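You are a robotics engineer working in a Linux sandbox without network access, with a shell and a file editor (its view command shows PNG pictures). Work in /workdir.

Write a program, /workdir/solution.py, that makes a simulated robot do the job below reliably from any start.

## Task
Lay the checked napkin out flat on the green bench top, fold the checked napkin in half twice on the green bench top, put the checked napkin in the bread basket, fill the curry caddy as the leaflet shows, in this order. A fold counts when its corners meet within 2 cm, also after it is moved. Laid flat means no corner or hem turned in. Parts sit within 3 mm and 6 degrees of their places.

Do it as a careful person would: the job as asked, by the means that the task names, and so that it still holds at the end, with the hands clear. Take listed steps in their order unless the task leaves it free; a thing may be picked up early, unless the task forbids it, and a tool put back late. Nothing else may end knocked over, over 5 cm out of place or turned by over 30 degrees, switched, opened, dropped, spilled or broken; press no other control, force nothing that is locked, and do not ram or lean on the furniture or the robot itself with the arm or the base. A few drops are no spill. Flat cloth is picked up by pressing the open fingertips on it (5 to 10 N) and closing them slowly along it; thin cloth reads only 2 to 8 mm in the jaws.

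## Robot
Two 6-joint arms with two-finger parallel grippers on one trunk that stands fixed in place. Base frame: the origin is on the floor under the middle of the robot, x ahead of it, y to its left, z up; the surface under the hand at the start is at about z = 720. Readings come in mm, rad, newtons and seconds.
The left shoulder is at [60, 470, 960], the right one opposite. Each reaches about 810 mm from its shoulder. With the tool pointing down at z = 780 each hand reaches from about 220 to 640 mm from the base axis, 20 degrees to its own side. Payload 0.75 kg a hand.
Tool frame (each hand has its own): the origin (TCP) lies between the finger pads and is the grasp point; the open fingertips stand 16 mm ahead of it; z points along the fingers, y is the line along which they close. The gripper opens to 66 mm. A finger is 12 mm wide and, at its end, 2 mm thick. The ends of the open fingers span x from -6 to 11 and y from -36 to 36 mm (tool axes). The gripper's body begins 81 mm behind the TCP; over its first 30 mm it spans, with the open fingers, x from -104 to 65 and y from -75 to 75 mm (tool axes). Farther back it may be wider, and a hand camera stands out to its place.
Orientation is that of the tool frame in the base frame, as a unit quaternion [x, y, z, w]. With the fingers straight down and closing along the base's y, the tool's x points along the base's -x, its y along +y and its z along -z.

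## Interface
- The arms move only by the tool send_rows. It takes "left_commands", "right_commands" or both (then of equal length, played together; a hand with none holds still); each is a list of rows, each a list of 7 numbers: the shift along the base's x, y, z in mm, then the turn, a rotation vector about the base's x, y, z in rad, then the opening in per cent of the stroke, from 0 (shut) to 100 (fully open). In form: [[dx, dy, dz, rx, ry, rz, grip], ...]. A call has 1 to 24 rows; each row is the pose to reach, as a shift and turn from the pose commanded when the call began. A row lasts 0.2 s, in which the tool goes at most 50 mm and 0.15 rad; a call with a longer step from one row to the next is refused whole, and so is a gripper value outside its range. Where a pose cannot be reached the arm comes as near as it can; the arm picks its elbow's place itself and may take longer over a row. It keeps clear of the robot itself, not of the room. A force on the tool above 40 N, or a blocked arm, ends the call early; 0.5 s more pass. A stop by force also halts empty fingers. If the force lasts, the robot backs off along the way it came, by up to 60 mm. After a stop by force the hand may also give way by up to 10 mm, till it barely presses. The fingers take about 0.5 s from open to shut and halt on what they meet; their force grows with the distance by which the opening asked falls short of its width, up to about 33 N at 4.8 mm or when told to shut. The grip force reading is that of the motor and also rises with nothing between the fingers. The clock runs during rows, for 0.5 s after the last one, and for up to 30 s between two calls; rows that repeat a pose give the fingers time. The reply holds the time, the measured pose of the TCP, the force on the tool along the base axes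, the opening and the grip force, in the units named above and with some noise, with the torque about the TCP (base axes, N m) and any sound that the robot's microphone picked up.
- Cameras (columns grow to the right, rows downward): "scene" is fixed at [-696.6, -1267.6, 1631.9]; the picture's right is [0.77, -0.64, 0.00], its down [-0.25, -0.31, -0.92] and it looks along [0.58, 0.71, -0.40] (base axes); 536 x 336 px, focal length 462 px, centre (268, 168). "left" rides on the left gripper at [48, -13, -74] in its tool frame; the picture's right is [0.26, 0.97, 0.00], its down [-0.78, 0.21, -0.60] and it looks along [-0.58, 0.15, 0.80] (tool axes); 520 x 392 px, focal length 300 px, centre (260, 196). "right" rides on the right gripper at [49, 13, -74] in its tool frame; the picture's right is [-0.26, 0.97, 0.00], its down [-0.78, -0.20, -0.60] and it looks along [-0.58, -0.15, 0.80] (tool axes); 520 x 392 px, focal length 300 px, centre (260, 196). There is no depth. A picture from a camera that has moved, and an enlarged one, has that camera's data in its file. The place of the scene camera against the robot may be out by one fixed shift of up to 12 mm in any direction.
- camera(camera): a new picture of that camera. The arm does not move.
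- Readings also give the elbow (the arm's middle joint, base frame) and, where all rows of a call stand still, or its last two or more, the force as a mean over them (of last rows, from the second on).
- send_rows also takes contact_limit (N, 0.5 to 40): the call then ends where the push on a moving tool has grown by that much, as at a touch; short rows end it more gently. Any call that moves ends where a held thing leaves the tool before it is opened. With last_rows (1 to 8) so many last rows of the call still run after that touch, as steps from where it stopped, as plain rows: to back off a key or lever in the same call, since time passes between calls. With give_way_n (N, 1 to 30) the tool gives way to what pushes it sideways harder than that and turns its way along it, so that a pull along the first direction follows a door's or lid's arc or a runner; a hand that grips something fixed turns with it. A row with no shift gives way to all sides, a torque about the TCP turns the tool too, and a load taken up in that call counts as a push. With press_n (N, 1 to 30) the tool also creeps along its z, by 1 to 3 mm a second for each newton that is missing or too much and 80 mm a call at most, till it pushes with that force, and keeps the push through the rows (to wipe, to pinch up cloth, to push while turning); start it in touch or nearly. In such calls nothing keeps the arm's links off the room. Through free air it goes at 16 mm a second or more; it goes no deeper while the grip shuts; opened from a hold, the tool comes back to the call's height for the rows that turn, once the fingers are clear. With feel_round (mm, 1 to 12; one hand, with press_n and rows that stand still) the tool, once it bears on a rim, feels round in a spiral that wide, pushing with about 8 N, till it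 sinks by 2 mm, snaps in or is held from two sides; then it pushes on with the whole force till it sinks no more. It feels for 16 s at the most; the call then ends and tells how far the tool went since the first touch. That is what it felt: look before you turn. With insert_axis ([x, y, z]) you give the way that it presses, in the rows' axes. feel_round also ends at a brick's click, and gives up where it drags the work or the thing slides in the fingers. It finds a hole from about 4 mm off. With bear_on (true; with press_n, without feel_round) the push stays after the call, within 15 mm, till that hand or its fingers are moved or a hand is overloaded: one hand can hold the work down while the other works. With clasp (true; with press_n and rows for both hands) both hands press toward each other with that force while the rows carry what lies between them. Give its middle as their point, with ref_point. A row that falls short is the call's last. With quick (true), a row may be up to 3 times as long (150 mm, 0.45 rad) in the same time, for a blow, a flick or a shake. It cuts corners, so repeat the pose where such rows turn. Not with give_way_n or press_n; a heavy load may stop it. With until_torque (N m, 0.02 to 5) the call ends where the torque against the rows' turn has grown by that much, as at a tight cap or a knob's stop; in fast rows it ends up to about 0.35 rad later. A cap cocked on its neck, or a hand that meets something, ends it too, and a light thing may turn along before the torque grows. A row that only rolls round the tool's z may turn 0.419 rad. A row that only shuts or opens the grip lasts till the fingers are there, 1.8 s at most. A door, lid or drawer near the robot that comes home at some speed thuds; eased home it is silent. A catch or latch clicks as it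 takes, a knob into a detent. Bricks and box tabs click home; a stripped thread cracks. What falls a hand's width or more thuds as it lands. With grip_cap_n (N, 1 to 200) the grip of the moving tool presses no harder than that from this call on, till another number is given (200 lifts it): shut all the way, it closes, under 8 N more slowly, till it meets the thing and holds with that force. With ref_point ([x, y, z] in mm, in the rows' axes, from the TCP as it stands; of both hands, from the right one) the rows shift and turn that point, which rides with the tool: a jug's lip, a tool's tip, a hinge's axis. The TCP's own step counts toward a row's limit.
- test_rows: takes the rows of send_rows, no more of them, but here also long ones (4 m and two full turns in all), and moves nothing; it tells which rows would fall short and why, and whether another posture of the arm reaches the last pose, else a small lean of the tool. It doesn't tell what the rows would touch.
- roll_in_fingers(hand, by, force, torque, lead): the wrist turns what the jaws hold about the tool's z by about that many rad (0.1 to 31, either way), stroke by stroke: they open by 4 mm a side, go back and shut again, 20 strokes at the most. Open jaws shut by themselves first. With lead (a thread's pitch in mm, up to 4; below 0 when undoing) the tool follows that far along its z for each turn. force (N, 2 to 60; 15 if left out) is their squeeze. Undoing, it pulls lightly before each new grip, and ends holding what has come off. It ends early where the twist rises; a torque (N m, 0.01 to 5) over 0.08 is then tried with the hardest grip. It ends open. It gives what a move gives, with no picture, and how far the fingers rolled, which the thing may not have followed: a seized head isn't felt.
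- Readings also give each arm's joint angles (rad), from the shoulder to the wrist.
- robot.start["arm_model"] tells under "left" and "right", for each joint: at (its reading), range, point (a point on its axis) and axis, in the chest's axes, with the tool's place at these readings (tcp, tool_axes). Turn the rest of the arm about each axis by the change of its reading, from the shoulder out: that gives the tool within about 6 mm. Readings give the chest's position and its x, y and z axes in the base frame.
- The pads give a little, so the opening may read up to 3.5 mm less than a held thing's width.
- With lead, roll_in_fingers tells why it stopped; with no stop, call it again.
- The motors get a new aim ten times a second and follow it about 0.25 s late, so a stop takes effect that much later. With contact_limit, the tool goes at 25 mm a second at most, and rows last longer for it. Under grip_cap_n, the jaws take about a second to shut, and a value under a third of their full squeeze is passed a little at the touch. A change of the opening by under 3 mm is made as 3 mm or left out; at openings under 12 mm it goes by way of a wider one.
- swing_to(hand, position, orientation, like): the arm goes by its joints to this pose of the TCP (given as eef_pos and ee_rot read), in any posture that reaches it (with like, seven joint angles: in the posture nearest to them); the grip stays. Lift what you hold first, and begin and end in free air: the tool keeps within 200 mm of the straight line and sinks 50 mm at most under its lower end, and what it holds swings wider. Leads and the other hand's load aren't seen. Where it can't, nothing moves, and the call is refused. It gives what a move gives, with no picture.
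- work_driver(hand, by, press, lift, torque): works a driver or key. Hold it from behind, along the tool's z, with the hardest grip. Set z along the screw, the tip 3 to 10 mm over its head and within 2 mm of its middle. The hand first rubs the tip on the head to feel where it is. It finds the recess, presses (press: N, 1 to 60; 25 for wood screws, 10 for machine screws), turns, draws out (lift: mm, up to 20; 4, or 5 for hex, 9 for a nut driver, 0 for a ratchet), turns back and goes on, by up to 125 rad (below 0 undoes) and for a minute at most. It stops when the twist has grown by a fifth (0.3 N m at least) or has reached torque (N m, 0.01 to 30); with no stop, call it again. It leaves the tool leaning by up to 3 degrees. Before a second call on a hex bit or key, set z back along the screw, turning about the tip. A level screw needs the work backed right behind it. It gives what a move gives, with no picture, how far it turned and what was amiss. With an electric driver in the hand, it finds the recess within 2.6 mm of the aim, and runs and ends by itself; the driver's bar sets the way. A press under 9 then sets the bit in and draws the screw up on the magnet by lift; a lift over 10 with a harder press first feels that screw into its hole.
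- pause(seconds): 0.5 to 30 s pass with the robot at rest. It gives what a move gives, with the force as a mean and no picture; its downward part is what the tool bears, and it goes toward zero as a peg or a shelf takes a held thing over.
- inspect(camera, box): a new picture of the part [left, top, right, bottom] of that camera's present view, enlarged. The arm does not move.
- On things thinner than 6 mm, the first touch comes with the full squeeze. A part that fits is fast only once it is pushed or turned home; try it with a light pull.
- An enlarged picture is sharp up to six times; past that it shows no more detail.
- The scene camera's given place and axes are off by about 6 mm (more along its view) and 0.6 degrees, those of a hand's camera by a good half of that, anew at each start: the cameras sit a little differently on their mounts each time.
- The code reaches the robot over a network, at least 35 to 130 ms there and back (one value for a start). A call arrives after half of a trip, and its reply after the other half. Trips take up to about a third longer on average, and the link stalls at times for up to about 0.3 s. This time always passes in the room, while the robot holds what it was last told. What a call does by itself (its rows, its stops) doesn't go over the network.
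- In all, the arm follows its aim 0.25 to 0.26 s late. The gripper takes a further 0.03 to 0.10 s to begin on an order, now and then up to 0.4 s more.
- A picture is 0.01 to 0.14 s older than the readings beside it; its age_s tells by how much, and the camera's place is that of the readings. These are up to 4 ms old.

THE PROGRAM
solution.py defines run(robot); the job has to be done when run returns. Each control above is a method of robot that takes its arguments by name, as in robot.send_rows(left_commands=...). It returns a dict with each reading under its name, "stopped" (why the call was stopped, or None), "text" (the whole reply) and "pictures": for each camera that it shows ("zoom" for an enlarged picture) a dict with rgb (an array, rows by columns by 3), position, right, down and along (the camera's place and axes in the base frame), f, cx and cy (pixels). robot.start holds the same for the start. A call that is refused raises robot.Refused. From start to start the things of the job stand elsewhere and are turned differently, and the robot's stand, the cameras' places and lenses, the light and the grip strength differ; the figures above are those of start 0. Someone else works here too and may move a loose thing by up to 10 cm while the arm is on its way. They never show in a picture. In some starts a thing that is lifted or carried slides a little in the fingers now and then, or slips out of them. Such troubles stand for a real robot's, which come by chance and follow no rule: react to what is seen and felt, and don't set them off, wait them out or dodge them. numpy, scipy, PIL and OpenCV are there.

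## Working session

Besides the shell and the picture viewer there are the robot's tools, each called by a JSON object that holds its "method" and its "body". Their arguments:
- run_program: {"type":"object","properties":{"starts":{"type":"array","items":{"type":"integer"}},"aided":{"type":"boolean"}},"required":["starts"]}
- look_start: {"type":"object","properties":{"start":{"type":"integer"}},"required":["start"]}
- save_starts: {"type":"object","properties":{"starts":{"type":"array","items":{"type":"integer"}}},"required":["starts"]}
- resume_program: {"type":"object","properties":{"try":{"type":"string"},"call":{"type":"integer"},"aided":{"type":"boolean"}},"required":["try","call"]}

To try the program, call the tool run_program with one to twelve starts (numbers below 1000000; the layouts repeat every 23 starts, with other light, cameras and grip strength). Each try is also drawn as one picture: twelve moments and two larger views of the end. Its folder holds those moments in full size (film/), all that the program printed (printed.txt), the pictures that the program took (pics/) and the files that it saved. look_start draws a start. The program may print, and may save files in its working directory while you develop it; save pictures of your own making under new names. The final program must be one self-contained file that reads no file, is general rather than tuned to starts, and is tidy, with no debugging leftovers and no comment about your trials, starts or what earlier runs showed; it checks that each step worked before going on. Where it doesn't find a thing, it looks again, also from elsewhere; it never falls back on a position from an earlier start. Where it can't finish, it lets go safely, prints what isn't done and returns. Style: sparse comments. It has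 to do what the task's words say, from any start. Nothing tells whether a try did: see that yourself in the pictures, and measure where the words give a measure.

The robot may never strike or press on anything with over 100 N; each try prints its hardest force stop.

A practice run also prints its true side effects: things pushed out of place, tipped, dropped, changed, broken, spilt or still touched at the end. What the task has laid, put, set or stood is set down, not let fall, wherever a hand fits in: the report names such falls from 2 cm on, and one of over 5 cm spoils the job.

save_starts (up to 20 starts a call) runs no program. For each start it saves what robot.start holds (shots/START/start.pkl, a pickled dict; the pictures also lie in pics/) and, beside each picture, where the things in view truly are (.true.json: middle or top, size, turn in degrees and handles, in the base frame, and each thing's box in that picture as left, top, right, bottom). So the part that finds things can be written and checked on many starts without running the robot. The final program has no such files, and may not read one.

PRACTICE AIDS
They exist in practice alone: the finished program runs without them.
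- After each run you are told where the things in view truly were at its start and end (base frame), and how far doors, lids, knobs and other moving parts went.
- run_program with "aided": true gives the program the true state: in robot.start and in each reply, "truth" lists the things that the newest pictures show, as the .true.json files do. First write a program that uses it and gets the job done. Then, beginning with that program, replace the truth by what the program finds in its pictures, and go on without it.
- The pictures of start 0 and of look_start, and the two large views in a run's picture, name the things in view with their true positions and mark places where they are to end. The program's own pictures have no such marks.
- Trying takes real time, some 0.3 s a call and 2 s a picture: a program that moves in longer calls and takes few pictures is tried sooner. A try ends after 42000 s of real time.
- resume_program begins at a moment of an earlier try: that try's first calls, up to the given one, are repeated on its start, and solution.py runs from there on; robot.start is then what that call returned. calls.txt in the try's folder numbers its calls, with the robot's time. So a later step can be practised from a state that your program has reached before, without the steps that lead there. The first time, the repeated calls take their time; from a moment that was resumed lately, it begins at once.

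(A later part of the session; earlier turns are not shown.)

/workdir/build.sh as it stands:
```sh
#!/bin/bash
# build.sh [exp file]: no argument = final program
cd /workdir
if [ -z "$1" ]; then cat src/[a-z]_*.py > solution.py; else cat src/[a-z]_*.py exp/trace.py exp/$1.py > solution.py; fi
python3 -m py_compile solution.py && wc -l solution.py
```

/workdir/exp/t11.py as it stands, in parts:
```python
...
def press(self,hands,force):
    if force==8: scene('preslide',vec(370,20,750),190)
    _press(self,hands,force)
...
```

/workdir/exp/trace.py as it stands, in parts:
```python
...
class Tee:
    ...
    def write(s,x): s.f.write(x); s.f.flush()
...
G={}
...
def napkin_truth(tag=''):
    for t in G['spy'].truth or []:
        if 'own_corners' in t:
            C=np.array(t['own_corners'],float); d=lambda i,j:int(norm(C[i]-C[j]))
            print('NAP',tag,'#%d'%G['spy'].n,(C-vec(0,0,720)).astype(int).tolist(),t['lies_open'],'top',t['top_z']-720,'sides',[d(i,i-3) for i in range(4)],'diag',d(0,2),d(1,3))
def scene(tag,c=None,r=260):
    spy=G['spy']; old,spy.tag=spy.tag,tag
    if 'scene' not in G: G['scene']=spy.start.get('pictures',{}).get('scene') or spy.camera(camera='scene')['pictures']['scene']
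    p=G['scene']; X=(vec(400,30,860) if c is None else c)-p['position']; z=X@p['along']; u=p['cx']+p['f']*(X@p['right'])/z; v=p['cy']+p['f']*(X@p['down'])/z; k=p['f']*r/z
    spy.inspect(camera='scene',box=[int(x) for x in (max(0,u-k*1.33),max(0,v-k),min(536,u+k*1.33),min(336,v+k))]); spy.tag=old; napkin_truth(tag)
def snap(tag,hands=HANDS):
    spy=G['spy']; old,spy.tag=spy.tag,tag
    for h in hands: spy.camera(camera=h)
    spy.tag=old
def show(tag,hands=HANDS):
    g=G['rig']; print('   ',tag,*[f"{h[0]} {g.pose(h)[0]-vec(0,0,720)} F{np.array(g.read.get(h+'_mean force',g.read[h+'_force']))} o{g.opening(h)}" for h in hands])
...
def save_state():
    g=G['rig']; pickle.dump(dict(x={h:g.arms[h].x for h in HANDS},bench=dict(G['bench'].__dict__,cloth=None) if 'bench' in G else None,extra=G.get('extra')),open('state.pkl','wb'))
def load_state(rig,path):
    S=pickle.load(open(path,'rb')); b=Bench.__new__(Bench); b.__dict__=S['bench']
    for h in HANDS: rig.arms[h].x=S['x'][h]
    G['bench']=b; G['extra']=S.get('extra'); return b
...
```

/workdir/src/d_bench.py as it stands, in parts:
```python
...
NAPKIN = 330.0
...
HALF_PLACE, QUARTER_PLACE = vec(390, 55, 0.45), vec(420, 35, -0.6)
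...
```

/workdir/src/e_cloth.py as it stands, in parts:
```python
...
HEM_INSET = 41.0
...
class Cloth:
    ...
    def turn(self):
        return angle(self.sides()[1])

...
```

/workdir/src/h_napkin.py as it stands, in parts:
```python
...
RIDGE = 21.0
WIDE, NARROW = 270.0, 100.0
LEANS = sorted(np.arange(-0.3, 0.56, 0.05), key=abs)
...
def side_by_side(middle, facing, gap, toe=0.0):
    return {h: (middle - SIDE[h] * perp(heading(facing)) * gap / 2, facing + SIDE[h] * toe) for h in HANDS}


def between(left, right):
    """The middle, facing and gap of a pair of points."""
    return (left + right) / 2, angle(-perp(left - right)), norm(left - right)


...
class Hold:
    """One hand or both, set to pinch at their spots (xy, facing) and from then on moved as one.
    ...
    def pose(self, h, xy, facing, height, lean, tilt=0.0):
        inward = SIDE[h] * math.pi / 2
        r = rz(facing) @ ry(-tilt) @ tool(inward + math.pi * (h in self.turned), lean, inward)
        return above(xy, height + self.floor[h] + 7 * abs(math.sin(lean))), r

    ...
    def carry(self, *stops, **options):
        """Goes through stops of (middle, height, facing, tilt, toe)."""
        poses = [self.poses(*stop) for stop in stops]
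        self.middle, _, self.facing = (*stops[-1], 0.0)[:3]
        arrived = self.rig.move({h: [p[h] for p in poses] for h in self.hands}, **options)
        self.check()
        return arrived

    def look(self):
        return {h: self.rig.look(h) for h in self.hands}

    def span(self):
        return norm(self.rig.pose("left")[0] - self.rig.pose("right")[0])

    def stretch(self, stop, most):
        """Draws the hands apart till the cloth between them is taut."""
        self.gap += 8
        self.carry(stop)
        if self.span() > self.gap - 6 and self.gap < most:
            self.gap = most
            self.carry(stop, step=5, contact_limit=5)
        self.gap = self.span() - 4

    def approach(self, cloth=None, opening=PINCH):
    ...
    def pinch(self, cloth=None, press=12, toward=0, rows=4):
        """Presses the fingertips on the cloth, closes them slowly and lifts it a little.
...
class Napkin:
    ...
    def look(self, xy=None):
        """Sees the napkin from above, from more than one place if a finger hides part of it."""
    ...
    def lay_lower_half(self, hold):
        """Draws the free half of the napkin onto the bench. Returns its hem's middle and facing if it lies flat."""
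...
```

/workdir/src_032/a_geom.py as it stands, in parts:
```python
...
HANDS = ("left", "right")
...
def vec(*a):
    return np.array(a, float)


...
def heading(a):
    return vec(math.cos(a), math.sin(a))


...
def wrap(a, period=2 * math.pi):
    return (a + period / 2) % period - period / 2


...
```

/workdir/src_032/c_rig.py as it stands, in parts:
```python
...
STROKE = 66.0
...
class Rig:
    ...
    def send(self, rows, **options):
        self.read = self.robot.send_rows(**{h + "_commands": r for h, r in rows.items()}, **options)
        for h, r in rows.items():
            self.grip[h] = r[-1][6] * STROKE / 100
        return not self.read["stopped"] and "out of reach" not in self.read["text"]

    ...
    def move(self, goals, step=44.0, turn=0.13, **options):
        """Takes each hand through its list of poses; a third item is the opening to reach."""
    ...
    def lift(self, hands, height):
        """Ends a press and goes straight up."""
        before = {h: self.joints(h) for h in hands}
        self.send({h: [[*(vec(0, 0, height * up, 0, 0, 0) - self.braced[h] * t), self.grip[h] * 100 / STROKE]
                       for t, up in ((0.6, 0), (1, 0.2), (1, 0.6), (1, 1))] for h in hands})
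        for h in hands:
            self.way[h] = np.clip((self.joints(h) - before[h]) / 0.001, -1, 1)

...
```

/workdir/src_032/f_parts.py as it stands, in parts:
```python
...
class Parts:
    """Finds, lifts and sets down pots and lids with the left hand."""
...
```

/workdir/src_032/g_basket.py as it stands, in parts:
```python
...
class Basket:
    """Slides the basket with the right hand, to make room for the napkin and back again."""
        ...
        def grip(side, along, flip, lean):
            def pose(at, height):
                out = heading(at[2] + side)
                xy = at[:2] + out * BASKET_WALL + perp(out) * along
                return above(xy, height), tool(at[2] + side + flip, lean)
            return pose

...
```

```bash
cd /workdir && ls runs | tail -20 && cat runs/033_start8/log.txt | cut -c1-260 | head -50 && sed -n 20,45p runs/033_start8/calls.txt | cut -c1-160
```

```text
031_start4
031_start5
031_start6
031_start7
031_start8
031_start9
032_start8
033_start8
034_start12
034_start13
034_start14
034_start15
034_start16
034_start17
034_start18
034_start19
034_start20
034_start21
034_start22
034_start5
 look #0-6 t=175 () -> Cloth(1.01)
NAP look #6 [[241, -148, 2], [574, -148, 4], [579, 177, 1], [245, 187, 1]] 0.99 top 8.0 sides [333, 325, 334, 335] diag 468 469
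     seen [[244, -149], [581, -152], [583, 183], [245, 191]] box [338.2 340.7] lengths [334.2 336.5 338.3 340.3] bite 8.6 D [325, 333, 334, 335, 468, 469]
   weave_shift #10-10 t=181 (_ [286.8 155.9] -0.01) -> [-0.9 -0.7]
   weave_shift #11-11 t=181 (_ [ 284.8 -114.1] -0.01) -> [-2.4 -5.6]
    touch l [285.7 151.6   2.6] F[ 2.1 -1.2 10. ] o60.2 r [ 283.8 -115.8    1.4] F[ 2.1  4.2 10.5] o60.1
     spots {left:([286.8 155.9] -0.01) right:([ 284.8 -114.1] -0.01)} leans {left:-0.00 right:-0.00} floor {left:1.64 right:0.22}
    up l [281.8 153.   40.7] F[ 0.6 -1.7 -1.8] o1.8 r [ 281.6 -119.1   36.9] F[ 0.5  1.  -2.4] o2.1
NAP up #18 [[275, -148, 46], [538, -157, 4], [552, 175, 1], [261, 178, 26]] 0.84 top 66.0 sides [266, 332, 292, 326] diag 427 435
     gap 267
NAP hang #22 [[413, -146, 339], [421, -161, 70], [425, 171, 44], [403, 182, 317]] 0.08 top 361.0 sides [269, 333, 274, 328] diag 433 423
    flung l [412.3 153.6  72.2] F[ 0.3 -1.5  1.9] o1.8 r [ 408.7 -118.3   71.9] F[1.3 2.1 1.5] o2.1
NAP flung #26 [[406, -149, 74], [240, -151, -64], [241, 181, -67], [402, 179, 49]] 0.54 top 97.0 sides [215, 332, 198, 328] diag 394 384
   near_corners #27-29 t=214 ([280.  20.] 0.00) -> (([287. 183.] 7.14) ([ 295. -145.] 5.92))
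    nc l [461.  157.4 103.8] F[-6.9  4.2  0.6] o1.8 r [ 463.2 -111.2  107.8] F[-7.3 -4.9  0.8] o2.1
NAP nc #29 [[469, -141, 111], [293, -154, 1], [280, 180, 1], [447, 187, 89]] 0.57 top 134.0 sides [207, 334, 188, 329] diag 388 384
  lay_lower_half #18-29 t=214 (_) -> ([291.  19.] 0.02)
   near_corners #30-32 t=217 ([291.  19.] 0.02) -> None
    nc l [341.3 155.6   8.6] F[ 3.9 -3.5 -2.7] o1.8 r [ 346.6 -114.9    8.5] F[ 5.2  3.9 -2.4] o2.1
NAP nc #32 [[343, -146, 13], [282, -153, 1], [269, 180, 1], [315, 182, 3]] 0.52 top 32.0 sides [62, 333, 46, 329] diag 334 336
  lay_upper_half #29-32 t=217 (_ [291.  19.] 0.02) -> None
     gap 265
NAP hang #35 [[414, -147, 337], [449, -152, 70], [437, 166, 44], [404, 181, 315]] 0.1 top 361.0 sides [269, 319, 273, 328] diag 429 415
    flung l [411.7 154.   67. ] F[-0.1  0.9  1.5] o1.8 r [ 412.  -116.1   70.4] F[0.4 0.1 1.7] o2.1
NAP flung #39 [[409, -147, 72], [257, -154, -59], [260, 178, -63], [404, 180, 43]] 0.55 top 95.0 sides [200, 332, 178, 328] diag 382 378
   near_corners #40-42 t=231 ([280.  20.] 0.00) -> (([283. 187.] 5.75) ([ 287. -145.] 5.75))
    nc l [459.7 152.9 109.6] F[-6.7  4.7  0.5] o1.8 r [ 459.9 -109.6  105. ] F[-6.1 -3.9  0.3] o2.1
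NAP nc #42 [[465, -139, 108], [283, -150, 1], [278, 185, 1], [448, 184, 94]] 0.56 top 131.0 sides [211, 335, 193, 323] diag 389 383
  lay_lower_half #32-42 t=231 (_) -> ([285.  21.] 0.01)
   near_corners #43-45 t=235 ([285.  21.] 0.01) -> None
    nc l [336.3 155.8   8.4] F[ 4.9 -3.8 -1.3] o1.8 r [ 337.4 -112.3    9.2] F[ 3.6  2.8 -2.8] o2.1
NAP nc #45 [[334, -143, 13], [273, -149, 1], [268, 184, 1], [310, 182, 2]] 0.51 top 32.0 sides [62, 333, 42, 326] diag 333 333
  lay_upper_half #42-45 t=235 (_ [285.  21.] 0.01) -> None
     gap 262
NAP hang #48 [[414, -145, 336], [409, -156, 69], [419, 168, 43], [405, 181, 314]] 0.09 top 360.0 sides [267, 325, 271, 326] diag 428 416
    flung l [407.9 153.4  72.3] F[ 1.1 -0.2  1.1] o1.8 r [ 410.3 -111.4   69.5] F[1.1 0.2 2.2] o2.1
NAP flung #52 [[407, -142, 72], [256, -148, -61], [239, 184, -71], [401, 180, 49]] 0.55 top 94.0 sides [201, 332, 201, 322] diag 393 375
   near_corners #53-55 t=249 ([280.  20.] 0.00) -> (([285. 185.] 7.14) ([ 287. -147.] 5.92))
    nc l [463.4 150.1 102.9] F[-7.2  4.4  0.2] o1.8 r [ 462.  -111.7  104.5] F[-6.7 -5.7  0.8] o2.1
NAP nc #55 [[468, -141, 108], [284, -151, 1], [280, 184, 1], [454, 181, 85]] 0.57 top 130.0 sides [213, 335, 193, 323] diag 390 382
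  lay_lower_half #45-55 t=249 (_) -> ([286.  19.] 0.01)
   near_corners #56-58 t=253 ([286.  19.] 0.01) -> None
    nc l [337.6 151.5   8.9] F[ 4.3 -3.6 -2.6] o1.8 r [ 338.7 -113.9    8.1] F[ 5.2  3.  -2.8] o2.1
NAP nc #58 [[335, -144, 12], [276, -149, 1], [275, 184, 1], [313, 179, 2]] 0.5 top 31.0 sides [60, 333, 38, 323] diag 333 330
  lay_upper_half #55-58 t=253 (_ [286.  19.] 0.01) -> None
   ! call 61 t=259.6 lay_lower_half.stretch ["stopped in row 5 (left hand): the force on the tool changed by as much as was asked; the commanded pose now lies on the row's line, as far along as the tool got"]
     gap 269
NAP hang #62 [[405, -146, 340], [418, -148, 71], [417, 169, 46], [396, 184, 316]] 0.08 top 364.0 sides [269, 317, 271, 330] diag 431 413
    flung l [409.3 153.8  71.3] F[ 0.7 -0.9  2.8] o1.8 r [ 412.  -116.2   68.5] F[0.5 1.8 0.7] o2.1
NAP flung #66 [[406, -146, 70], [241, -153, -65], [265, 178, -65], [403, 180, 47]] 0.55 top 93.0 sides [213, 331, 177, 326] diag 378 386
20 14.2 s camera
21 24.2 s send_rows
22 24.4 s camera
23 24.8 s inspect
24 27.1 s send_rows
25 27.3 s camera
26 28.7 s send_rows
27 28.8 s camera
28 30.9 s send_rows
29 31.9 s send_rows
30 33.4 s send_rows
31 37.0 s send_rows
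32 38.8 s send_rows
33 40.3 s send_rows
34 41.6 s send_rows
35 43.5 s send_rows
36 43.6 s camera
37 45.8 s send_rows
38 48.5 s send_rows
39 48.6 s camera
40 50.0 s send_rows
41 50.1 s camera
42 51.1 s send_rows
43 51.9 s send_rows
44 53.5 s send_rows
45 55.0 s send_rows
```

```bash
cd /workdir && cat src/a_geom.py && cat tools/mock.py && cat tools/dev.py | head -70
```

```text
"""Lays out and folds the napkin, puts it in the basket, then fills the curry caddy."""
import itertools
import math

import cv2
import numpy as np
from scipy import ndimage
from scipy.optimize import least_squares
from scipy.spatial.transform import Rotation

HANDS = ("left", "right")
SIDE = {"left": -1.0, "right": 1.0}
BENCH = 720.0
TIP = 16.0
UP = np.array([0.0, 0.0, 1.0])


class Failed(Exception):
    pass


# ---------------------------------------------------------------- geometry

def vec(*a):
    return np.array(a, float)


def norm(v):
    return float(np.linalg.norm(v))


def unit(v):
    return np.asarray(v, float) / (norm(v) + 1e-12)


def heading(a):
    return vec(math.cos(a), math.sin(a))


def angle(v):
    return math.atan2(v[1], v[0])


def wrap(a, period=2 * math.pi):
    return (a + period / 2) % period - period / 2


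def perp(v):
    return vec(-v[1], v[0])


def above(xy, height=0.0):
    return vec(xy[0], xy[1], BENCH + height)


def rot(v):
    return cv2.Rodrigues(np.asarray(v, float))[0]


def rotvec(m):
    return Rotation.from_matrix(m).as_rotvec()


def rz(a):
    c, s = math.cos(a), math.sin(a)
    return np.array([[c, -s, 0], [s, c, 0], [0, 0, 1.0]])


def ry(a):
    c, s = math.cos(a), math.sin(a)
    return np.array([[c, 0, s], [0, 1.0, 0], [-s, 0, c]])


def tool(yaw, lean=0.0, toward=None):
    """Fingers down, closing across `yaw`, their tips swung by `lean` toward `toward`."""
    toward = yaw if toward is None else toward
    return rz(toward) @ ry(-lean) @ rz(yaw - toward) @ ry(math.pi)


# ---------------------------------------------------------------- arm model

LOW = vec(-3.054, -1.815, 0.035, -3.054, -1.833, -3.054)
HIGH = vec(3.054, 1.222, 3.107, 3.054, 2.199, 3.054)
UPPER, BEND, FORE, HAND = 305.9, 0.1963, 300.0, 200.0


def shoulder(h):
    return vec(60, -470 * SIDE[h], 960)


def bearing(h, p):
    return angle(np.asarray(p)[:2] - shoulder(h)[:2])


def chain(h, q):
    """Elbow, wrist, TCP, forearm frame, wrist frame and tool frame at joint angles q."""
    s = SIDE[h]
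    base = rz(s * q[0])
    fore = base @ ry(q[1] + q[2])
    rolled = fore @ rz(s * q[3])
    r = rolled @ ry(q[4]) @ rz(s * q[5])
    elbow = shoulder(h) + UPPER * (base @ ry(q[1] + BEND))[:, 2]
    wrist = elbow + FORE * fore[:, 2]
    return elbow, wrist, wrist + HAND * r[:, 2], fore, rolled, r


def ik(h, p, r):
    s = SIDE[h]
    w = p - HAND * r[:, 2] - shoulder(h)
    c = (w @ w - UPPER ** 2 - FORE ** 2) / (2 * UPPER * FORE)
    e = math.acos(max(-1.0, min(1.0, c)))
    up = math.atan2(math.hypot(w[0], w[1]), w[2]) - math.atan2(FORE * math.sin(e), UPPER + FORE * math.cos(e))
    m = (rz(angle(w)) @ ry(up + e)).T @ r
    return vec(s * angle(w), up - BEND, e + BEND, s * math.atan2(m[1, 2], m[0, 2]),
               math.acos(max(-1.0, min(1.0, m[2, 2]))), s * math.atan2(m[2, 1], -m[2, 0]))


def reachable(h, p, r, spare=0.0):
    """Whether the pose is within the joints' ranges, with neither elbow nor wrist stretched straight."""
    q = ik(h, p, r)
    inside = (q > LOW + 0.08).all() and (q < HIGH - 0.08).all() and abs(q[5]) < 2.95 - 2 * spare
    return bool(inside and q[2] > 0.55 and q[4] > 0.3 + spare)


def weight_torques(h, q):
    elbow, wrist, _, fore, rolled, r = chain(h, q)
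    s = shoulder(h)
    hand = wrist + 85 * r[:, 2]
    lever = [(0, UP), (0.8 * (elbow - s) / 2 + 0.7 * ((elbow + wrist) / 2 - s) + 0.9 * (hand - s), fore[:, 1]),
             (0.7 * (wrist - elbow) / 2 + 0.9 * (hand - elbow), fore[:, 1]),
             (0.9 * (hand - wrist), SIDE[h] * fore[:, 2]), (0.9 * (hand - wrist), rolled[:, 1])]
    return vec(0, *[(a[0] * x[1] - a[1] * x[0]) * -0.00981 for a, x in lever[1:]], 0)
# dry run of solution.py against a kinematic stand-in (catches crashes, refusals, unreachable rows)
import sys,os,runpy,copy
sys.path.insert(0,'/workdir/tools')
from dev import *
S=int(sys.argv[1]); d=f'/tmp/mock_start{S}'; os.makedirs(d,exist_ok=True); os.chdir(d)
L=pickle.load(open(f'/workdir/runs/006_start{S}/log.pkl','rb')); cal=pickle.load(open('/workdir/cal006.pkl','rb'))[S]
arms={h:Arm(h) for h in HANDS}
for h in HANDS: arms[h].x=cal[h]
srcs=[(View(arms[p['cam']],p),p) for p in L if p['cam']!='scene' and p['f']<301]
class Robot:
    class Refused(Exception): pass
    def __init__(s):
        s.start=pickle.load(open(f'/workdir/shots/{S}/start.pkl','rb'))
        s.truth=copy.deepcopy(L[-1]['truth']); T={}
        for p in L:
            for t in p['truth'] or []: T[t['name']]=copy.deepcopy(t)
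        s.truth=list(T.values()); s.start['truth']=s.truth
        s.cmd={h:(np.array(s.start[h+'_eef_pos'],float),tool(0)) for h in HANDS}; s.g={h:66. for h in HANDS}; s.t=0; s.shut=0; s.cap=0; s.w=46
        if os.environ.get('FLAT'):
            for t in s.truth:
                if 'own_corners' in t: t['own_corners']=[[590,-128,721],[269,-121,721],[270,207,721],[584,189,721]]
    def reply(s,text=''):
        r=dict(time_s=s.t,stopped=None,text=text,truth=s.truth,pictures={})
        for h in HANDS:
            r.update({h+'_eef_pos':list(s.cmd[h][0]),h+'_ee_rot':list(Rotation.from_matrix(s.cmd[h][1]).as_quat()),h+'_force':[0,0,0],h+'_mean force':[0,0,0],h+'_moment':[0,0,0],h+'_opening':max(s.width(h),s.g[h]),h+'_grasp_force':33.})
        return r
    def width(s,h): return 2. if not s.cap or s.cap>100 else 8. if h=='right' else s.w
    def send_rows(s,**k):
        s.cap=k.get('grip_cap_n',s.cap)
        if k.get('grip_cap_n')==30: s.w=46. if s.g['left']>50 else 13.
        for h in HANDS:
            rows=k.get(h+'_commands')
            if rows is None: continue
            R=np.array(rows,float); assert 1<=len(R)<=24 and R.shape[1]==7 and np.isfinite(R).all()
            D=np.diff(np.vstack([np.zeros(6),R[:,:6]]),axis=0); m=3 if k.get('quick') else 1
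            assert np.linalg.norm(D[:,:3],axis=1).max()<=50*m and np.linalg.norm(D[:,3:],axis=1).max()<=.15*m+.002 and R[:,6].min()>=0 and R[:,6].max()<=100,R
            p0,r0=s.cmd[h]
            for row in R:
                p,r=p0+row[:3],rot(row[3:6])@r0
                q=ik(h,p,r)
                if (q<LOW+.02).any() or (q>HIGH-.02).any() or q[2]<.33 or q[4]<.2: print('MOCK near limit',h,p,ik(h,p,r),NS['STACK'][-2:],[f.name for f in __import__('traceback').extract_stack()[-9:-4]],file=sys.stderr)
            if k.get('press_n'): p=p.copy(); p[2]=736
            s.cmd[h]=p,r; s.g[h]=R[-1,6]*.66; n=len(R)
        s.t+=n*.2+.5
        return s.reply()
    def pause(s,seconds): s.t+=seconds; return s.reply()
    def camera(s,camera): return s.inspect(camera,None)
    def inspect(s,camera,box):
        if camera=='scene': return dict(pictures={'scene':s.start['pictures']['scene']},truth=s.truth,stopped=None,text='')
        h=camera; p,r=s.cmd[h]; m=arms[h].mount; c=r@m[1]
        z=1 if box is None else 520/(box[2]-box[0]); b=box or [0,0]
        pic=dict(position=p+r@m[0],right=c[:,0],down=c[:,1],along=c[:,2],f=300.2*z,cx=(260-b[0])*z,cy=(196-b[1])*z,rgb=np.zeros((392,520,3),np.uint8))
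        v=View(arms[h],pic); uv=np.dstack(np.meshgrid(np.arange(520.),np.arange(392.))); xy=v.onto(uv,8)
        w,q=min(srcs,key=lambda a:norm(a[0].p-v.p)+600*norm(a[0].r[:,2]-v.r[:,2]) if norm(a[0].p-v.p)<30 else 1000+norm(a[0].onto(vec(260,150))-xy[150,260])-a[0].p[2]*.7+900)
        pic['rgb']=np.asarray(q['rgb']) if norm(w.p-v.p)<25 and box is None else sample(np.asarray(q['rgb']),w.pixels(xy,8)).astype(np.uint8)
        return dict(pictures={h if box is None else 'zoom':pic},truth=s.truth,stopped=None,text='')
r=Robot(); NS={}; exec(compile(open('/workdir/solution.py').read(),'solution.py','exec'),NS)
def tolerant(cls,name):
    f=getattr(NS[cls],name)
    def w(*a,**k):
        try: return f(*a,**k)
        except NS['Failed'] as e: print('MOCK ignores',e)
    setattr(NS[cls],name,w)
for c in (('Basket','slide'),('Parts','seat'),('Parts','move_aside'))[:3]: tolerant(*c)
ST=dict(rect=(vec(425,35),0.02,(330,330)) if os.environ.get('FLAT') else None)
def setrect(c,t,size):
    ST['rect']=(c,t,size); a,b=heading(t)*size[0]/2,perp(heading(t))*size[1]/2
    for q in r.truth:
        if 'own_corners' in q: q['own_corners']=[[*p,721] for p in (c+a-b,c-a-b,c-a+b,c+a+b)]; q['lies_open']=size[0]*size[1]/330**2
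class Fake:
    def __init__(s):
        g=np.dstack(np.meshgrid(np.arange(0,900.),np.arange(-600,700.))); c,t,size=ST['rect']; u=(g-c)@rz(t)[:2,:2]+np.array(size)/2
        s.m=((u>0)&(u<size)).all(2); s.a=s.m*(.2+.45*(((u-5)%35.4)<17.7).sum(2)); s.free=np.ones(s.m.shape)
    def pixels(s,xy,h=0): return np.asarray(xy)-(0,-600)
    def onto(s,uv,h=0): return uv+(0,-600)
    def mask(s,k): return s.m
_ci=NS['Cloth'].__init__
NS['Cloth'].__init__=lambda s,views,*a,**k:_ci(s,[Fake()] if ST['rect'] else views,*a,**k)
def hook(cls,name,f):
    g=getattr(NS[cls],name)
    def w(s,*a,**k):
        out=g(s,*a,**k); f(s,*a); return out
    setattr(NS[cls],name,w)
hook('Hold','lay_edge',lambda s,end,way:setrect(end-vec(way*100,0),0.02,(330,330)))
hook('Napkin','swing_out',lambda s,*a:setrect(vec(283+82,s.work[1]),0.03,(165,330)))
hook('Hold','slide',lambda s,*a:setrect(HALF_PLACE[:2],HALF_PLACE[2],(165,330)))
hook('Napkin','second_fold',lambda s,*a:setrect(QUARTER_PLACE[:2]-61*heading(QUARTER_PLACE[2]),QUARTER_PLACE[2],(165,165)))
hook('Napkin','stow',lambda s,*a:setrect(s.bench.basket[:2],0,(165,165)))
_sl=NS['Basket'].slide
def sl(s,goal,*a,**k): _sl(s,goal,*a,**k); s.bench.basket=goal
NS['Basket'].slide=sl
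NS['run'](r); print('mock time',r.t,file=sys.stderr)
import sys,pickle,glob,os,time,json
sys.path.insert(0,'/workdir/tools')
from mont import mont
for _f in sorted(glob.glob('/workdir/src/[a-z]_*.py')): exec(compile(open(_f).read(),_f,'exec'))
np.set_printoptions(precision=2,suppress=True,linewidth=200)
def truth_parts(truth):
    o={}
    for t in truth:
        n=t['name'].split()
        if n[-1] in('pot','lid'): o[n[-1],n[0]]=np.array(t['centre'][:2])
        if t['name']=='bread basket': o['basket']=np.r_[t['centre'][:2],math.radians(t['yaw'])]
        if n[-1]=='caddy':
            for k,c in enumerate(COLOURS): o['ring',c]=np.array(t['centre'][:2])+(k-1)*72*heading(math.radians(t['yaw']))
    return o
def bgr(p): return np.asarray(p['rgb'])[...,::-1].astype(np.uint8).copy()

def load(path):
    L=pickle.load(open(path,'rb'))
    for p in L:
        if 'jpg' in p: p['rgb']=cv2.imdecode(p.pop('jpg'),1)
    return L
def run_state(d):
    S=load(d+'/state.pkl'); arms={h:Arm(h) for h in HANDS}
    for h in HANDS: arms[h].x=S['x'][h]
    b=Bench.__new__(Bench); b.__dict__=S['bench']; return arms,b
def looks(d):
    """(Cloth, napkin truth, zoom pic, views) of every Napkin.look picture pair"""
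    arms,b=run_state(d); L=load(d+'/log.pkl'); out=[]
    for p,q in zip(L,L[1:]):
        if p['cam']=='left' and p['tag'].endswith('look') and p['f']<310 and q['f']>310 and q['cam']=='left':
            w=View(arms['left'],p); z=View(arms['left'],q,w.tint); T=[t for t in q['truth'] or [] if 'own_corners' in t]
            out.append((Cloth([z,w],b),T[0] if T else None,q,[z,w]))
    return out
```

```bash
cd /workdir && sed -n '152,160p' runs/033_start8/calls.txt && ls -la --time-style=full-iso runs/034_start5 | head -5 && grep -h -A3 "first_fold #" runs/029_start*/log.txt | grep -E "first_fold|seen|NAP look" | cut -c1-230 | head -30
```

```text
152 210.1 s camera
153 213.6 s send_rows
154 213.8 s camera
155 214.1 s camera
156 217.3 s send_rows
157 217.5 s camera
158 217.8 s camera
159 221.0 s send_rows
160 221.8 s send_rows
total 23764
drwxr-xr-x   4 agent agent     4096 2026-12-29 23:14:27.564304540 +0000 .
drwxr-xr-x 129 agent agent     4096 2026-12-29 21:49:01.588534742 +0000 ..
-rw-r--r--   1 agent agent     6170 1970-01-01 00:00:00.000000000 +0000 calls.txt
drwxr-xr-x   2 agent agent     4096 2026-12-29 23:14:27.532304541 +0000 film
 first_fold #175-198 t=289 (Cloth(1.02)) -> None
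NAP look #203 [[316, 218, 1], [551, -13, 1], [561, -31, 2], [392, 230, 9]] 0.51 top 21.0 sides [329, 20, 311, 77] diag 349 290
     seen [[232, 164], [424, -116], [562, -26], [392, 238]] box [178.4 348.4] gaps [ 7.4  9.2 10.2 31.6]
 first_fold #246-258 t=402 (Cloth(1.00)) -> EXC
 first_fold #244-267 t=412 (Cloth(1.00)) -> None
NAP look #272 [[561, -22, 8], [531, -8, 1], [345, 242, 2], [372, 246, 1]] 0.5 top 31.0 sides [33, 311, 27, 328] diag 341 299
     seen [[228, 158], [430, -120], [564, -20], [372, 246]] box [173.1 349.1] gaps [ 5.4  4.4  8.2 18.2]
 first_fold #242-265 t=413 (Cloth(0.96)) -> None
NAP look #273 [[375, 238, 4], [390, 238, 1], [556, -50, 1], [554, -48, 1]] 0.49 top 28.0 sides [15, 332, 2, 337] diag 340 329
     seen [[240, 158], [422, -120], [552, -40], [382, 240]] box [170.6 344.5] gaps [ 5.7 14.  15.3 12.5]
 first_fold #127-150 t=196 (Cloth(1.00)) -> None
NAP look #155 [[355, 241, 3], [529, -31, 1], [562, -29, 2], [381, 246, 1]] 0.51 top 19.0 sides [322, 33, 329, 26] diag 340 314
     seen [[226, 156], [422, -122], [556, -28], [376, 246]] box [177.  345.3] gaps [ 5.4  3.8 13.9 18.2]
```

```bash
cd /workdir && cp -r src src_034
python3 - <<'E'
import re
p='/workdir/src/h_napkin.py'; s=open(p).read()
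s=s.replace("WIDE, NARROW = 270.0, 100.0","WIDE, NARROW = 288.0, 100.0")
s=s.replace("        self.gap = self.span() - 4\n","        self.gap = self.span()\n")
open(p,'w').write(s)
E
cat > exp/t12.py <<'E'
V=dict(press=12,bias=0.035,taut=6,rows=((13,8),(20,12),(27,16),(34,20),(41,24),(48,28),(55,32),(55,32)))
def mom(tag):
    g=G['rig']; print('   ',tag,*[f"{h[0]} M{np.round(g.read[h+'_moment'],2).tolist()} pitch {math.degrees(math.asin(g.pose(h)[1][0,2])):.1f}" for h in HANDS]); show(tag)
def land(hold,hem,facing):
    rig=G['rig']; ahead=heading(facing)
    hold.gap+=V['taut']
    hold.carry(*[(hem + d * ahead, z, facing, tilt) for d, z, tilt in ((135, 72, -0.45), (96, 32, -0.55), (75, 15, -0.55), (56, 8, -0.5))], step=18)
    snap('landed'); mom('landed'); scene('landed',vec(350,20,740),190)
    hold.carry((hem+50*ahead,4,facing,-V['bias']),step=18)
    print('BASE level',G['spy'].n); snap('level'); mom('level'); napkin_truth('level')
def release(hold,facing):
    rig=G['rig']; ahead=heading(facing)
    rig.press(HANDS,V['press']); mom('pressed'); snap('pressed'); napkin_truth('pressed')
    rig.send({h:[[*(-ahead*d),0,0,0,0,w*100/STROKE] for w,d in V['rows']] for h in HANDS})
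    mom('opened'); snap('opened'); napkin_truth('opened')
    rig.lift(HANDS,95); scene('lifted',vec(350,20,740),190)
def body(rig):
    spy=G['spy']
    if spy.t<180 or 'mock' in os.getcwd():
        bench=load_state(rig,'/workdir/runs/031_start8/state.pkl')
        parts=Parts(rig,bench); basket=Basket(rig,bench); nap=Napkin(rig,bench,parts,basket)
        cloth=nap.look()
        facing = wrap(cloth.turn(), math.pi / 2)
        corners = sorted(cloth.corners(), key=lambda c: c @ heading(facing))
        hold = Hold(rig, side_by_side(np.mean(corners[:2], 0) + HEM_INSET * heading(facing), facing, WIDE))
        hold.pinch(cloth)
        for _ in range(3):
            hem=nap.lay_lower_half(hold)
            if hem: break
        G['extra']=dict(hold={k:v for k,v in hold.__dict__.items() if k!='rig'},hem=hem); save_state(); print('BASE pre',spy.n)
    else:
        bench=load_state(rig,'/workdir/runs/035_start8/state.pkl')
        parts=Parts(rig,bench); basket=Basket(rig,bench); nap=Napkin(rig,bench,parts,basket)
        hold=Hold.__new__(Hold); hold.__dict__=dict(G['extra']['hold'],rig=rig); hem=G['extra']['hem']; rig.grip={h:0 for h in HANDS}
    land(hold,*hem); release(hold,hem[1]); nap.look()
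E
./build.sh t12 && FLAT=1 python3 tools/mock.py 0 2>&1 | tail -5; tail -12 /tmp/mock_start0/log.txt | cut -c1-200
```

```text
1860 solution.py
mock time 38.99999999999999
    touch l [320.8 195.6   2.4] F[0 0 0] o2.0 r [ 328.2 -155.8   -2.1] F[0 0 0] o2.0
    pressed l M[0, 0, 0] pitch -3.1 r M[0, 0, 0] pitch -3.3
    pressed l [320.8 195.6   2.4] F[0 0 0] o2.0 r [ 328.2 -155.8   -2.1] F[0 0 0] o2.0
NAP pressed #39 [[452, -142, 1], [287, -147, 1], [277, 182, 1], [442, 187, 1]] 0.5 top 60.0 sides [165, 330, 165, 330] diag 368 368
    opened l M[0, 0, 0] pitch -3.2 r M[0, 0, 0] pitch -3.4
    opened l [288.6 194.7   2.2] F[0 0 0] o55.0 r [ 296.  -156.5   -2. ] F[0 0 0] o55.0
NAP opened #42 [[452, -142, 1], [287, -147, 1], [277, 182, 1], [442, 187, 1]] 0.5 top 60.0 sides [165, 330, 165, 330] diag 368 368
NAP lifted #44 [[452, -142, 1], [287, -147, 1], [277, 182, 1], [442, 187, 1]] 0.5 top 60.0 sides [165, 330, 165, 330] diag 368 368
 look #44-48 t=39 () -> Cloth(0.50)
NAP look #48 [[452, -142, 1], [287, -147, 1], [277, 182, 1], [442, 187, 1]] 0.5 top 60.0 sides [165, 330, 165, 330] diag 368 368
     seen [[277, 183], [287, -148], [453, -143], [443, 188]] box [167. 332.] lengths [166.9 166.9 332.  332. ] bite 4.3 D [165, 165, 330, 330, 368, 368]
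END t=39 real 3
```

{"method": "resume_program", "body": {"try": "031_start8", "call": 126, "aided": true}}

```text
start 8: the program ran to its end; ended at 229 s after 52 calls; force stops 0; side effects: none; picture: runs/035_start8/film.png
truly, at the start (base frame, mm): checked napkin middle [462.0, 57.0, 739.0], its own corners [[354.0, 78.0, 721.0], [396.0, -33.0, 725.0], [544.0, -14.0, 721.0], [531.0, 199.0, 721.0]], 28% lying open; green bench top top [590.0, 63.0, 720.0], turned -90.0 degrees; roti basket top [385.0, -232.0, 724.0], turned -89.0 degrees; curry caddy middle [571.0, 323.0, 732.0], turned 23.0 degrees; yellow dhal pot middle [394.0, 492.0, 741.0], turned 61.0 degrees; red curry pot middle [409.0, 266.0, 741.0], turned -93.0 degrees; red pot lid middle [306.0, 451.0, 732.0], turned 118.0 degrees; green chutney pot middle [590.0, 476.0, 741.0], turned -163.0 degrees; green pot lid middle [320.0, 309.0, 732.0], turned 76.0 degrees; bread basket middle [385.0, -232.0, 737.0], turned -89.0 degrees
truly, at the end (base frame, mm): checked napkin middle [348.0, 16.0, 722.0], its own corners [[287.0, -147.0, 722.0], [275.0, -153.0, 721.0], [253.0, 175.0, 721.0], [270.0, 178.0, 722.0]], 51% lying open; green bench top top [590.0, 63.0, 720.0], turned -90.0 degrees; roti basket top [385.0, -306.0, 724.0], turned -91.0 degrees; curry caddy middle [571.0, 323.0, 732.0], turned 23.0 degrees; yellow dhal pot middle [394.0, 492.0, 741.0], turned 61.0 degrees; yellow pot lid middle [477.0, 385.0, 732.0], turned -75.0 degrees; red curry pot middle [404.0, 343.0, 741.0], turned -83.0 degrees; red pot lid middle [306.0, 451.0, 732.0], turned 118.0 degrees; green chutney pot middle [590.0, 476.0, 741.0], turned -163.0 degrees; green pot lid middle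 [320.0, 309.0, 732.0], turned 76.0 degrees; bread basket middle [385.0, -306.0, 737.0], turned -91.0 degrees
```

```bash
cd /workdir && ls runs | tail -2 && cut -c1-230 runs/035_start8/log.txt
```

```text
034_start5
035_start8
 look #0-6 t=175 () -> Cloth(1.01)
NAP look #6 [[241, -148, 2], [574, -148, 4], [579, 177, 1], [245, 187, 1]] 0.99 top 8.0 sides [333, 325, 334, 335] diag 468 469
     seen [[244, -147], [581, -152], [585, 182], [245, 192]] box [339.7 339.7] lengths [334.5 336.9 338.5 339.8] bite 7.7 D [325, 333, 334, 335, 468, 469]
  weave_shift #10-10 t=181 (_ [287.6 165.8] -0.01) -> [-0.9 -1.1]
  weave_shift #11-11 t=181 (_ [ 283.9 -122.2] -0.01) -> [-2.4 -5.4]
    touch l [287.1 161.6   2.8] F[ 2.3 -0.4 10.1] o60.3 r [ 280.8 -124.5    1.4] F[ 3.1  3.6 10.3] o59.8
     spots {left:([287.6 165.8] -0.01) right:([ 283.9 -122.2] -0.01)} leans {left:-0.00 right:-0.00} floor {left:1.69 right:0.13}
    up l [282.4 162.9  40.1] F[ 0.6 -0.5 -2. ] o2.0 r [ 277.3 -129.6   36.7] F[ 0.8  1.  -2.5] o2.0
NAP up #18 [[272, -151, 30], [548, -150, 4], [551, 183, 1], [271, 186, 24]] 0.84 top 55.0 sides [277, 333, 280, 337] diag 436 435
   ! call 21 t=201.2 lay_lower_half.stretch ["stopped in row 4 (left hand): the force on the tool changed by as much as was asked; the commanded pose now lies on the row's line, as far along as the tool got"]
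     gap 300
NAP hang #23 [[405, -145, 326], [411, -143, 53], [414, 188, 46], [404, 192, 318]] 0.05 top 354.0 sides [273, 331, 272, 337] diag 435 427
    flung l [437.3 169.1  68.3] F[ 0.2 -1.7  1.6] o2.0 r [ 434.5 -131.3   67.5] F[0.6 0.1 1. ] o2.0
NAP flung #27 [[437, -145, 54], [216, -151, -39], [212, 178, -53], [433, 190, 48]] 0.67 top 83.0 sides [239, 329, 243, 335] diag 407 413
  near_corners #33-33 t=212 ([280.  20.] 0.00 ({left:_ right:_} {left:_ right:_})) -> (([269. 185.] 7.68) ([ 279. -155.] 8.66))
    nc l [458.5 169.5 108.1] F[-5.2  2.3  0.1] o2.0 r [ 459.  -128.6  108.4] F[-5.9 -2.6  0.8] o2.0
NAP nc #33 [[456, -140, 95], [279, -153, 1], [260, 179, 1], [455, 192, 94]] 0.59 top 126.0 sides [200, 332, 216, 332] diag 386 398
 lay_lower_half #18-33 t=212 (_) -> ([274.  15.] 0.03)
BASE pre 33
    landed l M[-0.14, 0.04, 0.0] pitch -27.8 r M[0.0, 0.04, -0.05] pitch -28.1
    landed l [324.8 169.4  13.6] F[ 3.6 -7.  -1.9] o2.0 r [ 332.2 -135.6    8.9] F[ 4.4  6.1 -0.3] o2.0
NAP landed #37 [[321, -142, 1], [272, -149, 1], [255, 182, 1], [305, 190, 4]] 0.52 top 25.0 sides [49, 331, 50, 332] diag 330 340
BASE level 38
    level l M[-0.06, 0.08, -0.03] pitch -2.1 r M[0.07, 0.07, 0.05] pitch -2.1
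    level l [321.4 169.4   6.6] F[ 3.5 -6.  -2.3] o2.0 r [ 328.8 -136.4    6.7] F[ 2.6  6.1 -2.6] o1.8
NAP level #40 [[324, -137, 1], [275, -149, 1], [255, 182, 1], [301, 189, 1]] 0.52 top 23.0 sides [50, 331, 46, 326] diag 326 338
    touch l [324.  168.9   3.6] F[ 0.3 -1.3 17.6] o2.0 r [ 330.9 -136.1    2.4] F[-0.7  1.1 19.4] o2.0
    pressed l M[0.01, 0.04, 0.05] pitch -1.0 r M[-0.14, -0.06, 0.02] pitch -1.1
    pressed l [324.  168.9   3.6] F[ 0.3 -1.3 17.6] o2.0 r [ 330.9 -136.1    2.4] F[-0.7  1.1 19.4] o2.0
NAP pressed #43 [[326, -135, 1], [278, -149, 1], [255, 182, 1], [302, 189, 1]] 0.52 top 19.0 sides [50, 331, 47, 324] diag 324 338
    opened l M[0.06, -0.43, -0.11] pitch -0.7 r M[-0.09, -0.48, 0.17] pitch -0.3
    opened l [300.3 169.8   3.8] F[ 4.9 -4.7 13.9] o55.9 r [ 308.9 -138.9    2.4] F[ 5.3  3.4 14.8] o55.9
NAP opened #46 [[295, -144, 2], [282, -149, 1], [259, 184, 1], [277, 187, 2]] 0.52 top 15.0 sides [13, 333, 18, 331] diag 329 336
NAP lifted #48 [[287, -147, 2], [275, -153, 1], [253, 175, 1], [270, 178, 2]] 0.51 top 15.0 sides [13, 328, 17, 325] diag 323 331
 look #48-52 t=228 () -> Cloth(0.52)
NAP look #52 [[287, -147, 2], [275, -153, 1], [253, 175, 1], [270, 178, 2]] 0.51 top 15.0 sides [13, 328, 17, 325] diag 323 331
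     seen [[257, 183], [277, -158], [448, -150], [428, 194]] box [173.  345.1] lengths [170.8 171.9 341.8 344.9] bite 10.5 D [13, 17, 323, 325, 328, 331]
END t=228 real 634
```

```bash
cd /workdir && cat tools/sh.py | head -30; python3 tools/sh.py 035 '8' 'landed|level|pressed|opened|lifted|look' 4 400
```

```text
# sh.py run 'starts' 'regex on "cam tag"' cols w
import sys,re; sys.path.insert(0,'/workdir/tools')
from dev import *
ims=[];lab=[]
for s in sys.argv[2].split(','):
    d=glob.glob(f'/workdir/runs/{sys.argv[1]}_*start{s}')+glob.glob(f'/workdir/runs/{sys.argv[1]}_*start{s}_*')
    for p in load(d[0]+'/log.pkl'):
        name=f"{p['cam']} {p['tag']}"
        if re.search(sys.argv[3],name):
            ims.append(cv2.resize(bgr(p),(520,392)) if p['cam']!='scene' else bgr(p)); lab.append(f"{s} {name} #{p['n']}")
print(len(ims)); mont(ims,'/workdir/view/a.png',int(sys.argv[4]),int(sys.argv[5]),lab)
16
```

View /workdir/view/a.png

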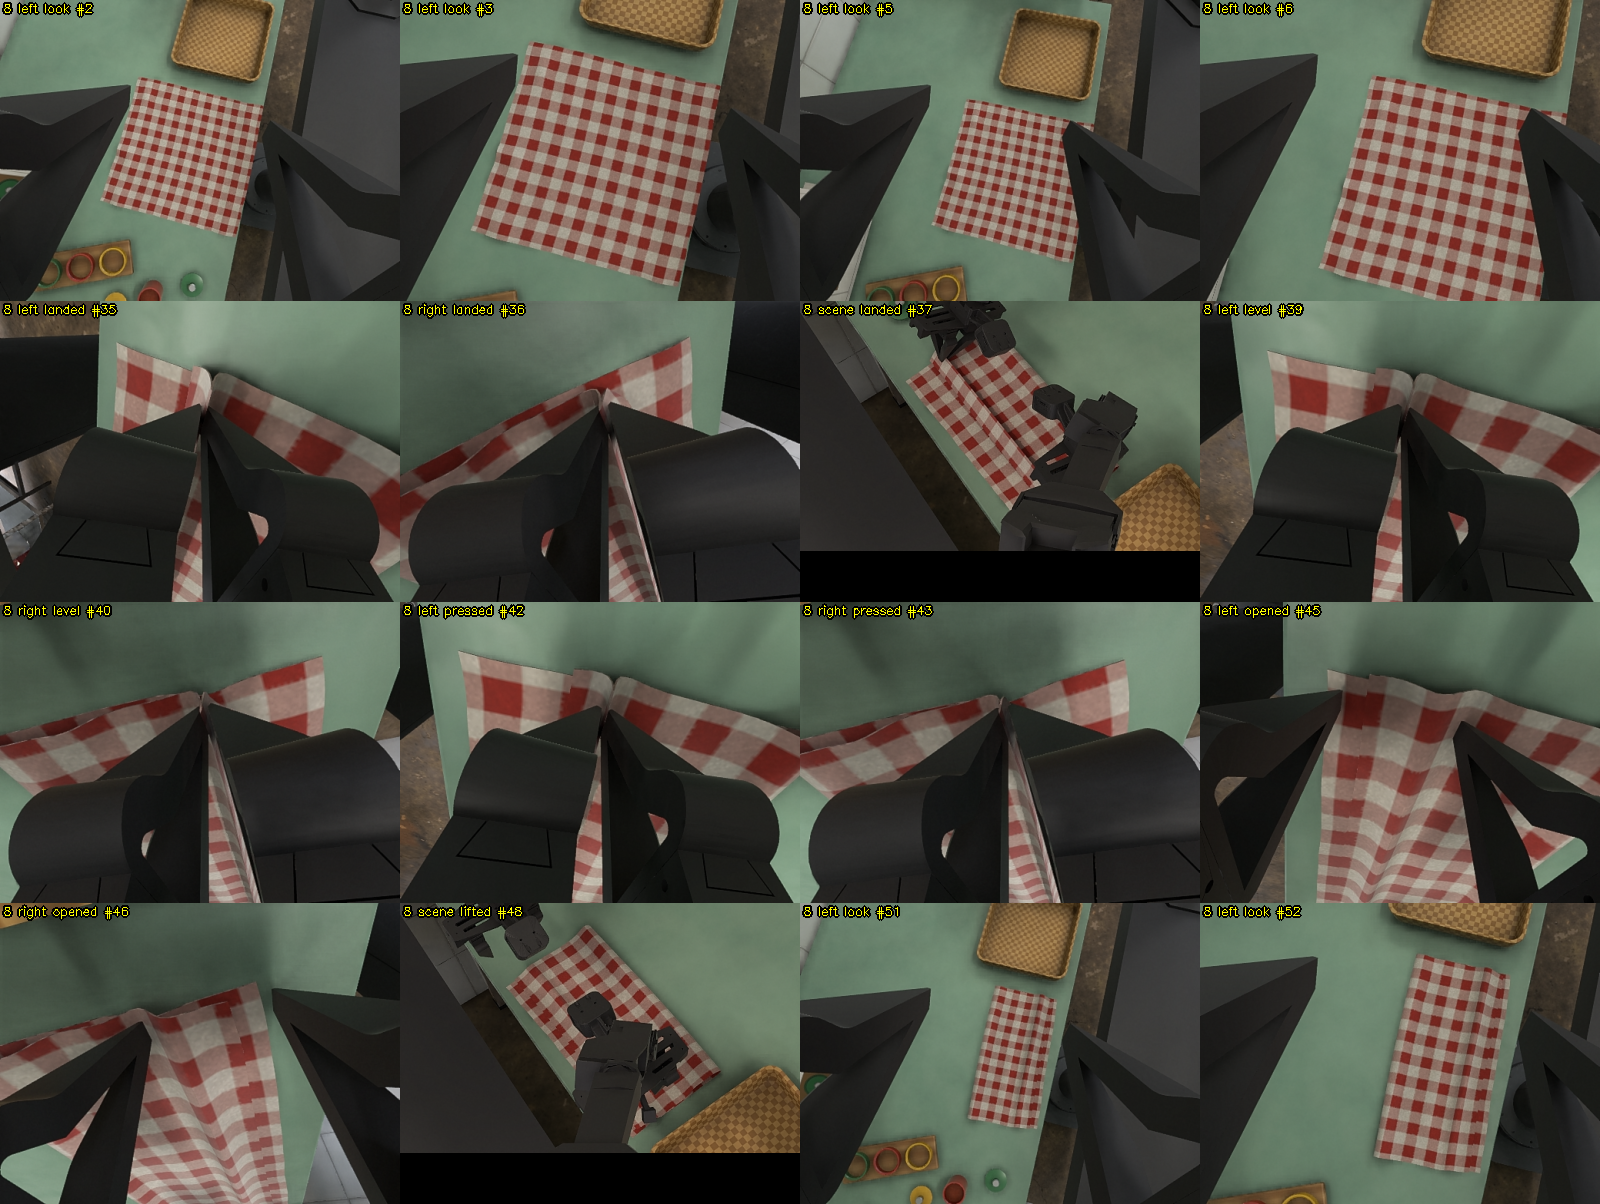

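```bash
cd /workdir
cat > exp/t12.py <<'E'
V=dict(press=10,bias=0.035,taut=3,strokes=((0,48),(34,62)),slide=True)
def mom(tag):
    g=G['rig']; print('   ',tag,*[f"{h[0]} {g.pose(h)[0]-vec(0,0,720)} Fz {g.read[h+'_force'][2]} My {g.read[h+'_moment'][1]} pitch {math.degrees(math.asin(g.pose(h)[1][0,2])):.1f}" for h in HANDS])
def land(hold,hem,facing):
    rig=G['rig']; ahead=heading(facing)
    hold.gap+=V['taut']
    hold.carry(*[(hem + d * ahead, z, facing, tilt) for d, z, tilt in ((135, 72, -0.45), (96, 32, -0.55), (75, 15, -0.55), (56, 8, -0.5))], step=18)
    hold.carry((hem+50*ahead,4,facing,-V['bias']),step=18)
    snap('level',['right']); mom('level'); napkin_truth('level')
def release(hold,facing):
    rig=G['rig']; ahead=-heading(facing)
    for k,(a,b) in enumerate(V['strokes']):
        if k:
            rig.lift(HANDS,14)
            tips={h:rig.pose(h)[0][:2]-ahead*(rig.grip[h]-a)/2 for h in HANDS}
            rig.move({h:[(*hold.pose(h,tips[h],facing,z,hold.leans[h],-V['bias']),a) for z in (12,5)] for h in HANDS})
            snap('second'); mom('second')
        rig.press(HANDS,V['press']); mom('pressed')
        rig.send({h:[[*(ahead*((w-a)/2+2)),0,0,0,0,w*100/STROKE] for w in np.arange(max(a+7,13),b+1,7.)] for h in HANDS})
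        mom('opened'); snap('opened'); napkin_truth('opened')
    if V['slide']:
        now={h:rig.pose(h) for h in HANDS}; middle,f,gap=between(*[now[h][0][:2] for h in HANDS])
        goal=side_by_side(HALF_PLACE[:2]-(NAPKIN/4-36)*heading(HALF_PLACE[2]),HALF_PLACE[2],gap)
        start=side_by_side(middle,f,gap); gm=HALF_PLACE[:2]-(NAPKIN/4-36)*heading(HALF_PLACE[2])
        rows={h:[] for h in HANDS}
        for t in np.arange(1,11)/10:
            at=side_by_side(middle+(gm-middle)*t,f+(HALF_PLACE[2]-f)*t,gap+4*t)
            for h in HANDS: rows[h].append([*(at[h][0]-start[h][0]),0,0,0,(HALF_PLACE[2]-f)*t,rig.grip[h]*100/STROKE])
        rig.send(rows); mom('slid'); snap('slid'); napkin_truth('slid')
    rig.lift(HANDS,95)
def body(rig):
    spy=G['spy']
    bench=load_state(rig,'/workdir/runs/035_start8/state.pkl')
    parts=Parts(rig,bench); basket=Basket(rig,bench); nap=Napkin(rig,bench,parts,basket)
    hold=Hold.__new__(Hold); hold.__dict__=dict(G['extra']['hold'],rig=rig); hem=G['extra']['hem']; rig.grip={h:0 for h in HANDS}
    land(hold,*hem); release(hold,hem[1]); nap.look()
E
./build.sh t12 && FLAT=1 python3 tools/mock.py 0 2>&1 | tail -5; tail -12 /tmp/mock_start0/log.txt | cut -c1-200; sed -n '157,161p' runs/035_start8/calls.txt
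```

```text
1861 solution.py
mock time 23.700000000000003
NAP opened #8 [[590, -128, 1], [269, -121, 1], [270, 207, 1], [584, 189, 1]] 0.27 top 60.0 sides [321, 328, 314, 317] diag 463 441
    second l [299.9 168.5   1.5] Fz 0 My 0 pitch -2.4 r [ 309.2 -137.     0.5] Fz 0 My 0 pitch -2.6
    touch l [295.  174.3   2.4] F[0 0 0] o34.0 r [ 303.9 -143.8   -2. ] F[0 0 0] o34.0
    pressed l [295.  174.3   2.4] Fz 0 My 0 pitch -3.2 r [ 303.9 -143.8   -2. ] Fz 0 My 0 pitch -3.5
    opened l [278.9 173.7   2.3] Fz 0 My 0 pitch -3.3 r [ 287.8 -144.2   -1.9] Fz 0 My 0 pitch -3.6
NAP opened #16 [[590, -128, 1], [269, -121, 1], [270, 207, 1], [584, 189, 1]] 0.27 top 60.0 sides [321, 328, 314, 317] diag 463 441
    slid l [278.2 179.4   2.4] Fz 0 My 0 pitch -4.0 r [ 418.9 -110.8   -2.8] Fz 0 My 0 pitch -4.4
NAP slid #19 [[590, -128, 1], [269, -121, 1], [270, 207, 1], [584, 189, 1]] 0.27 top 60.0 sides [321, 328, 314, 317] diag 463 441
 look #20-24 t=24 () -> Cloth(1.00)
NAP look #24 [[590, -128, 1], [269, -121, 1], [270, 207, 1], [584, 189, 1]] 0.27 top 60.0 sides [321, 328, 314, 317] diag 463 441
     seen [[256, 198], [262, -134], [594, -128], [588, 204]] box [332. 332.] lengths [332. 332. 332. 332.] bite 4.3 D [314, 317, 321, 328, 441, 463]
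END t=24 real 1
157 211.7 s send_rows
158 211.8 s camera
159 212.0 s camera
160 215.5 s send_rows
161 215.7 s camera
```

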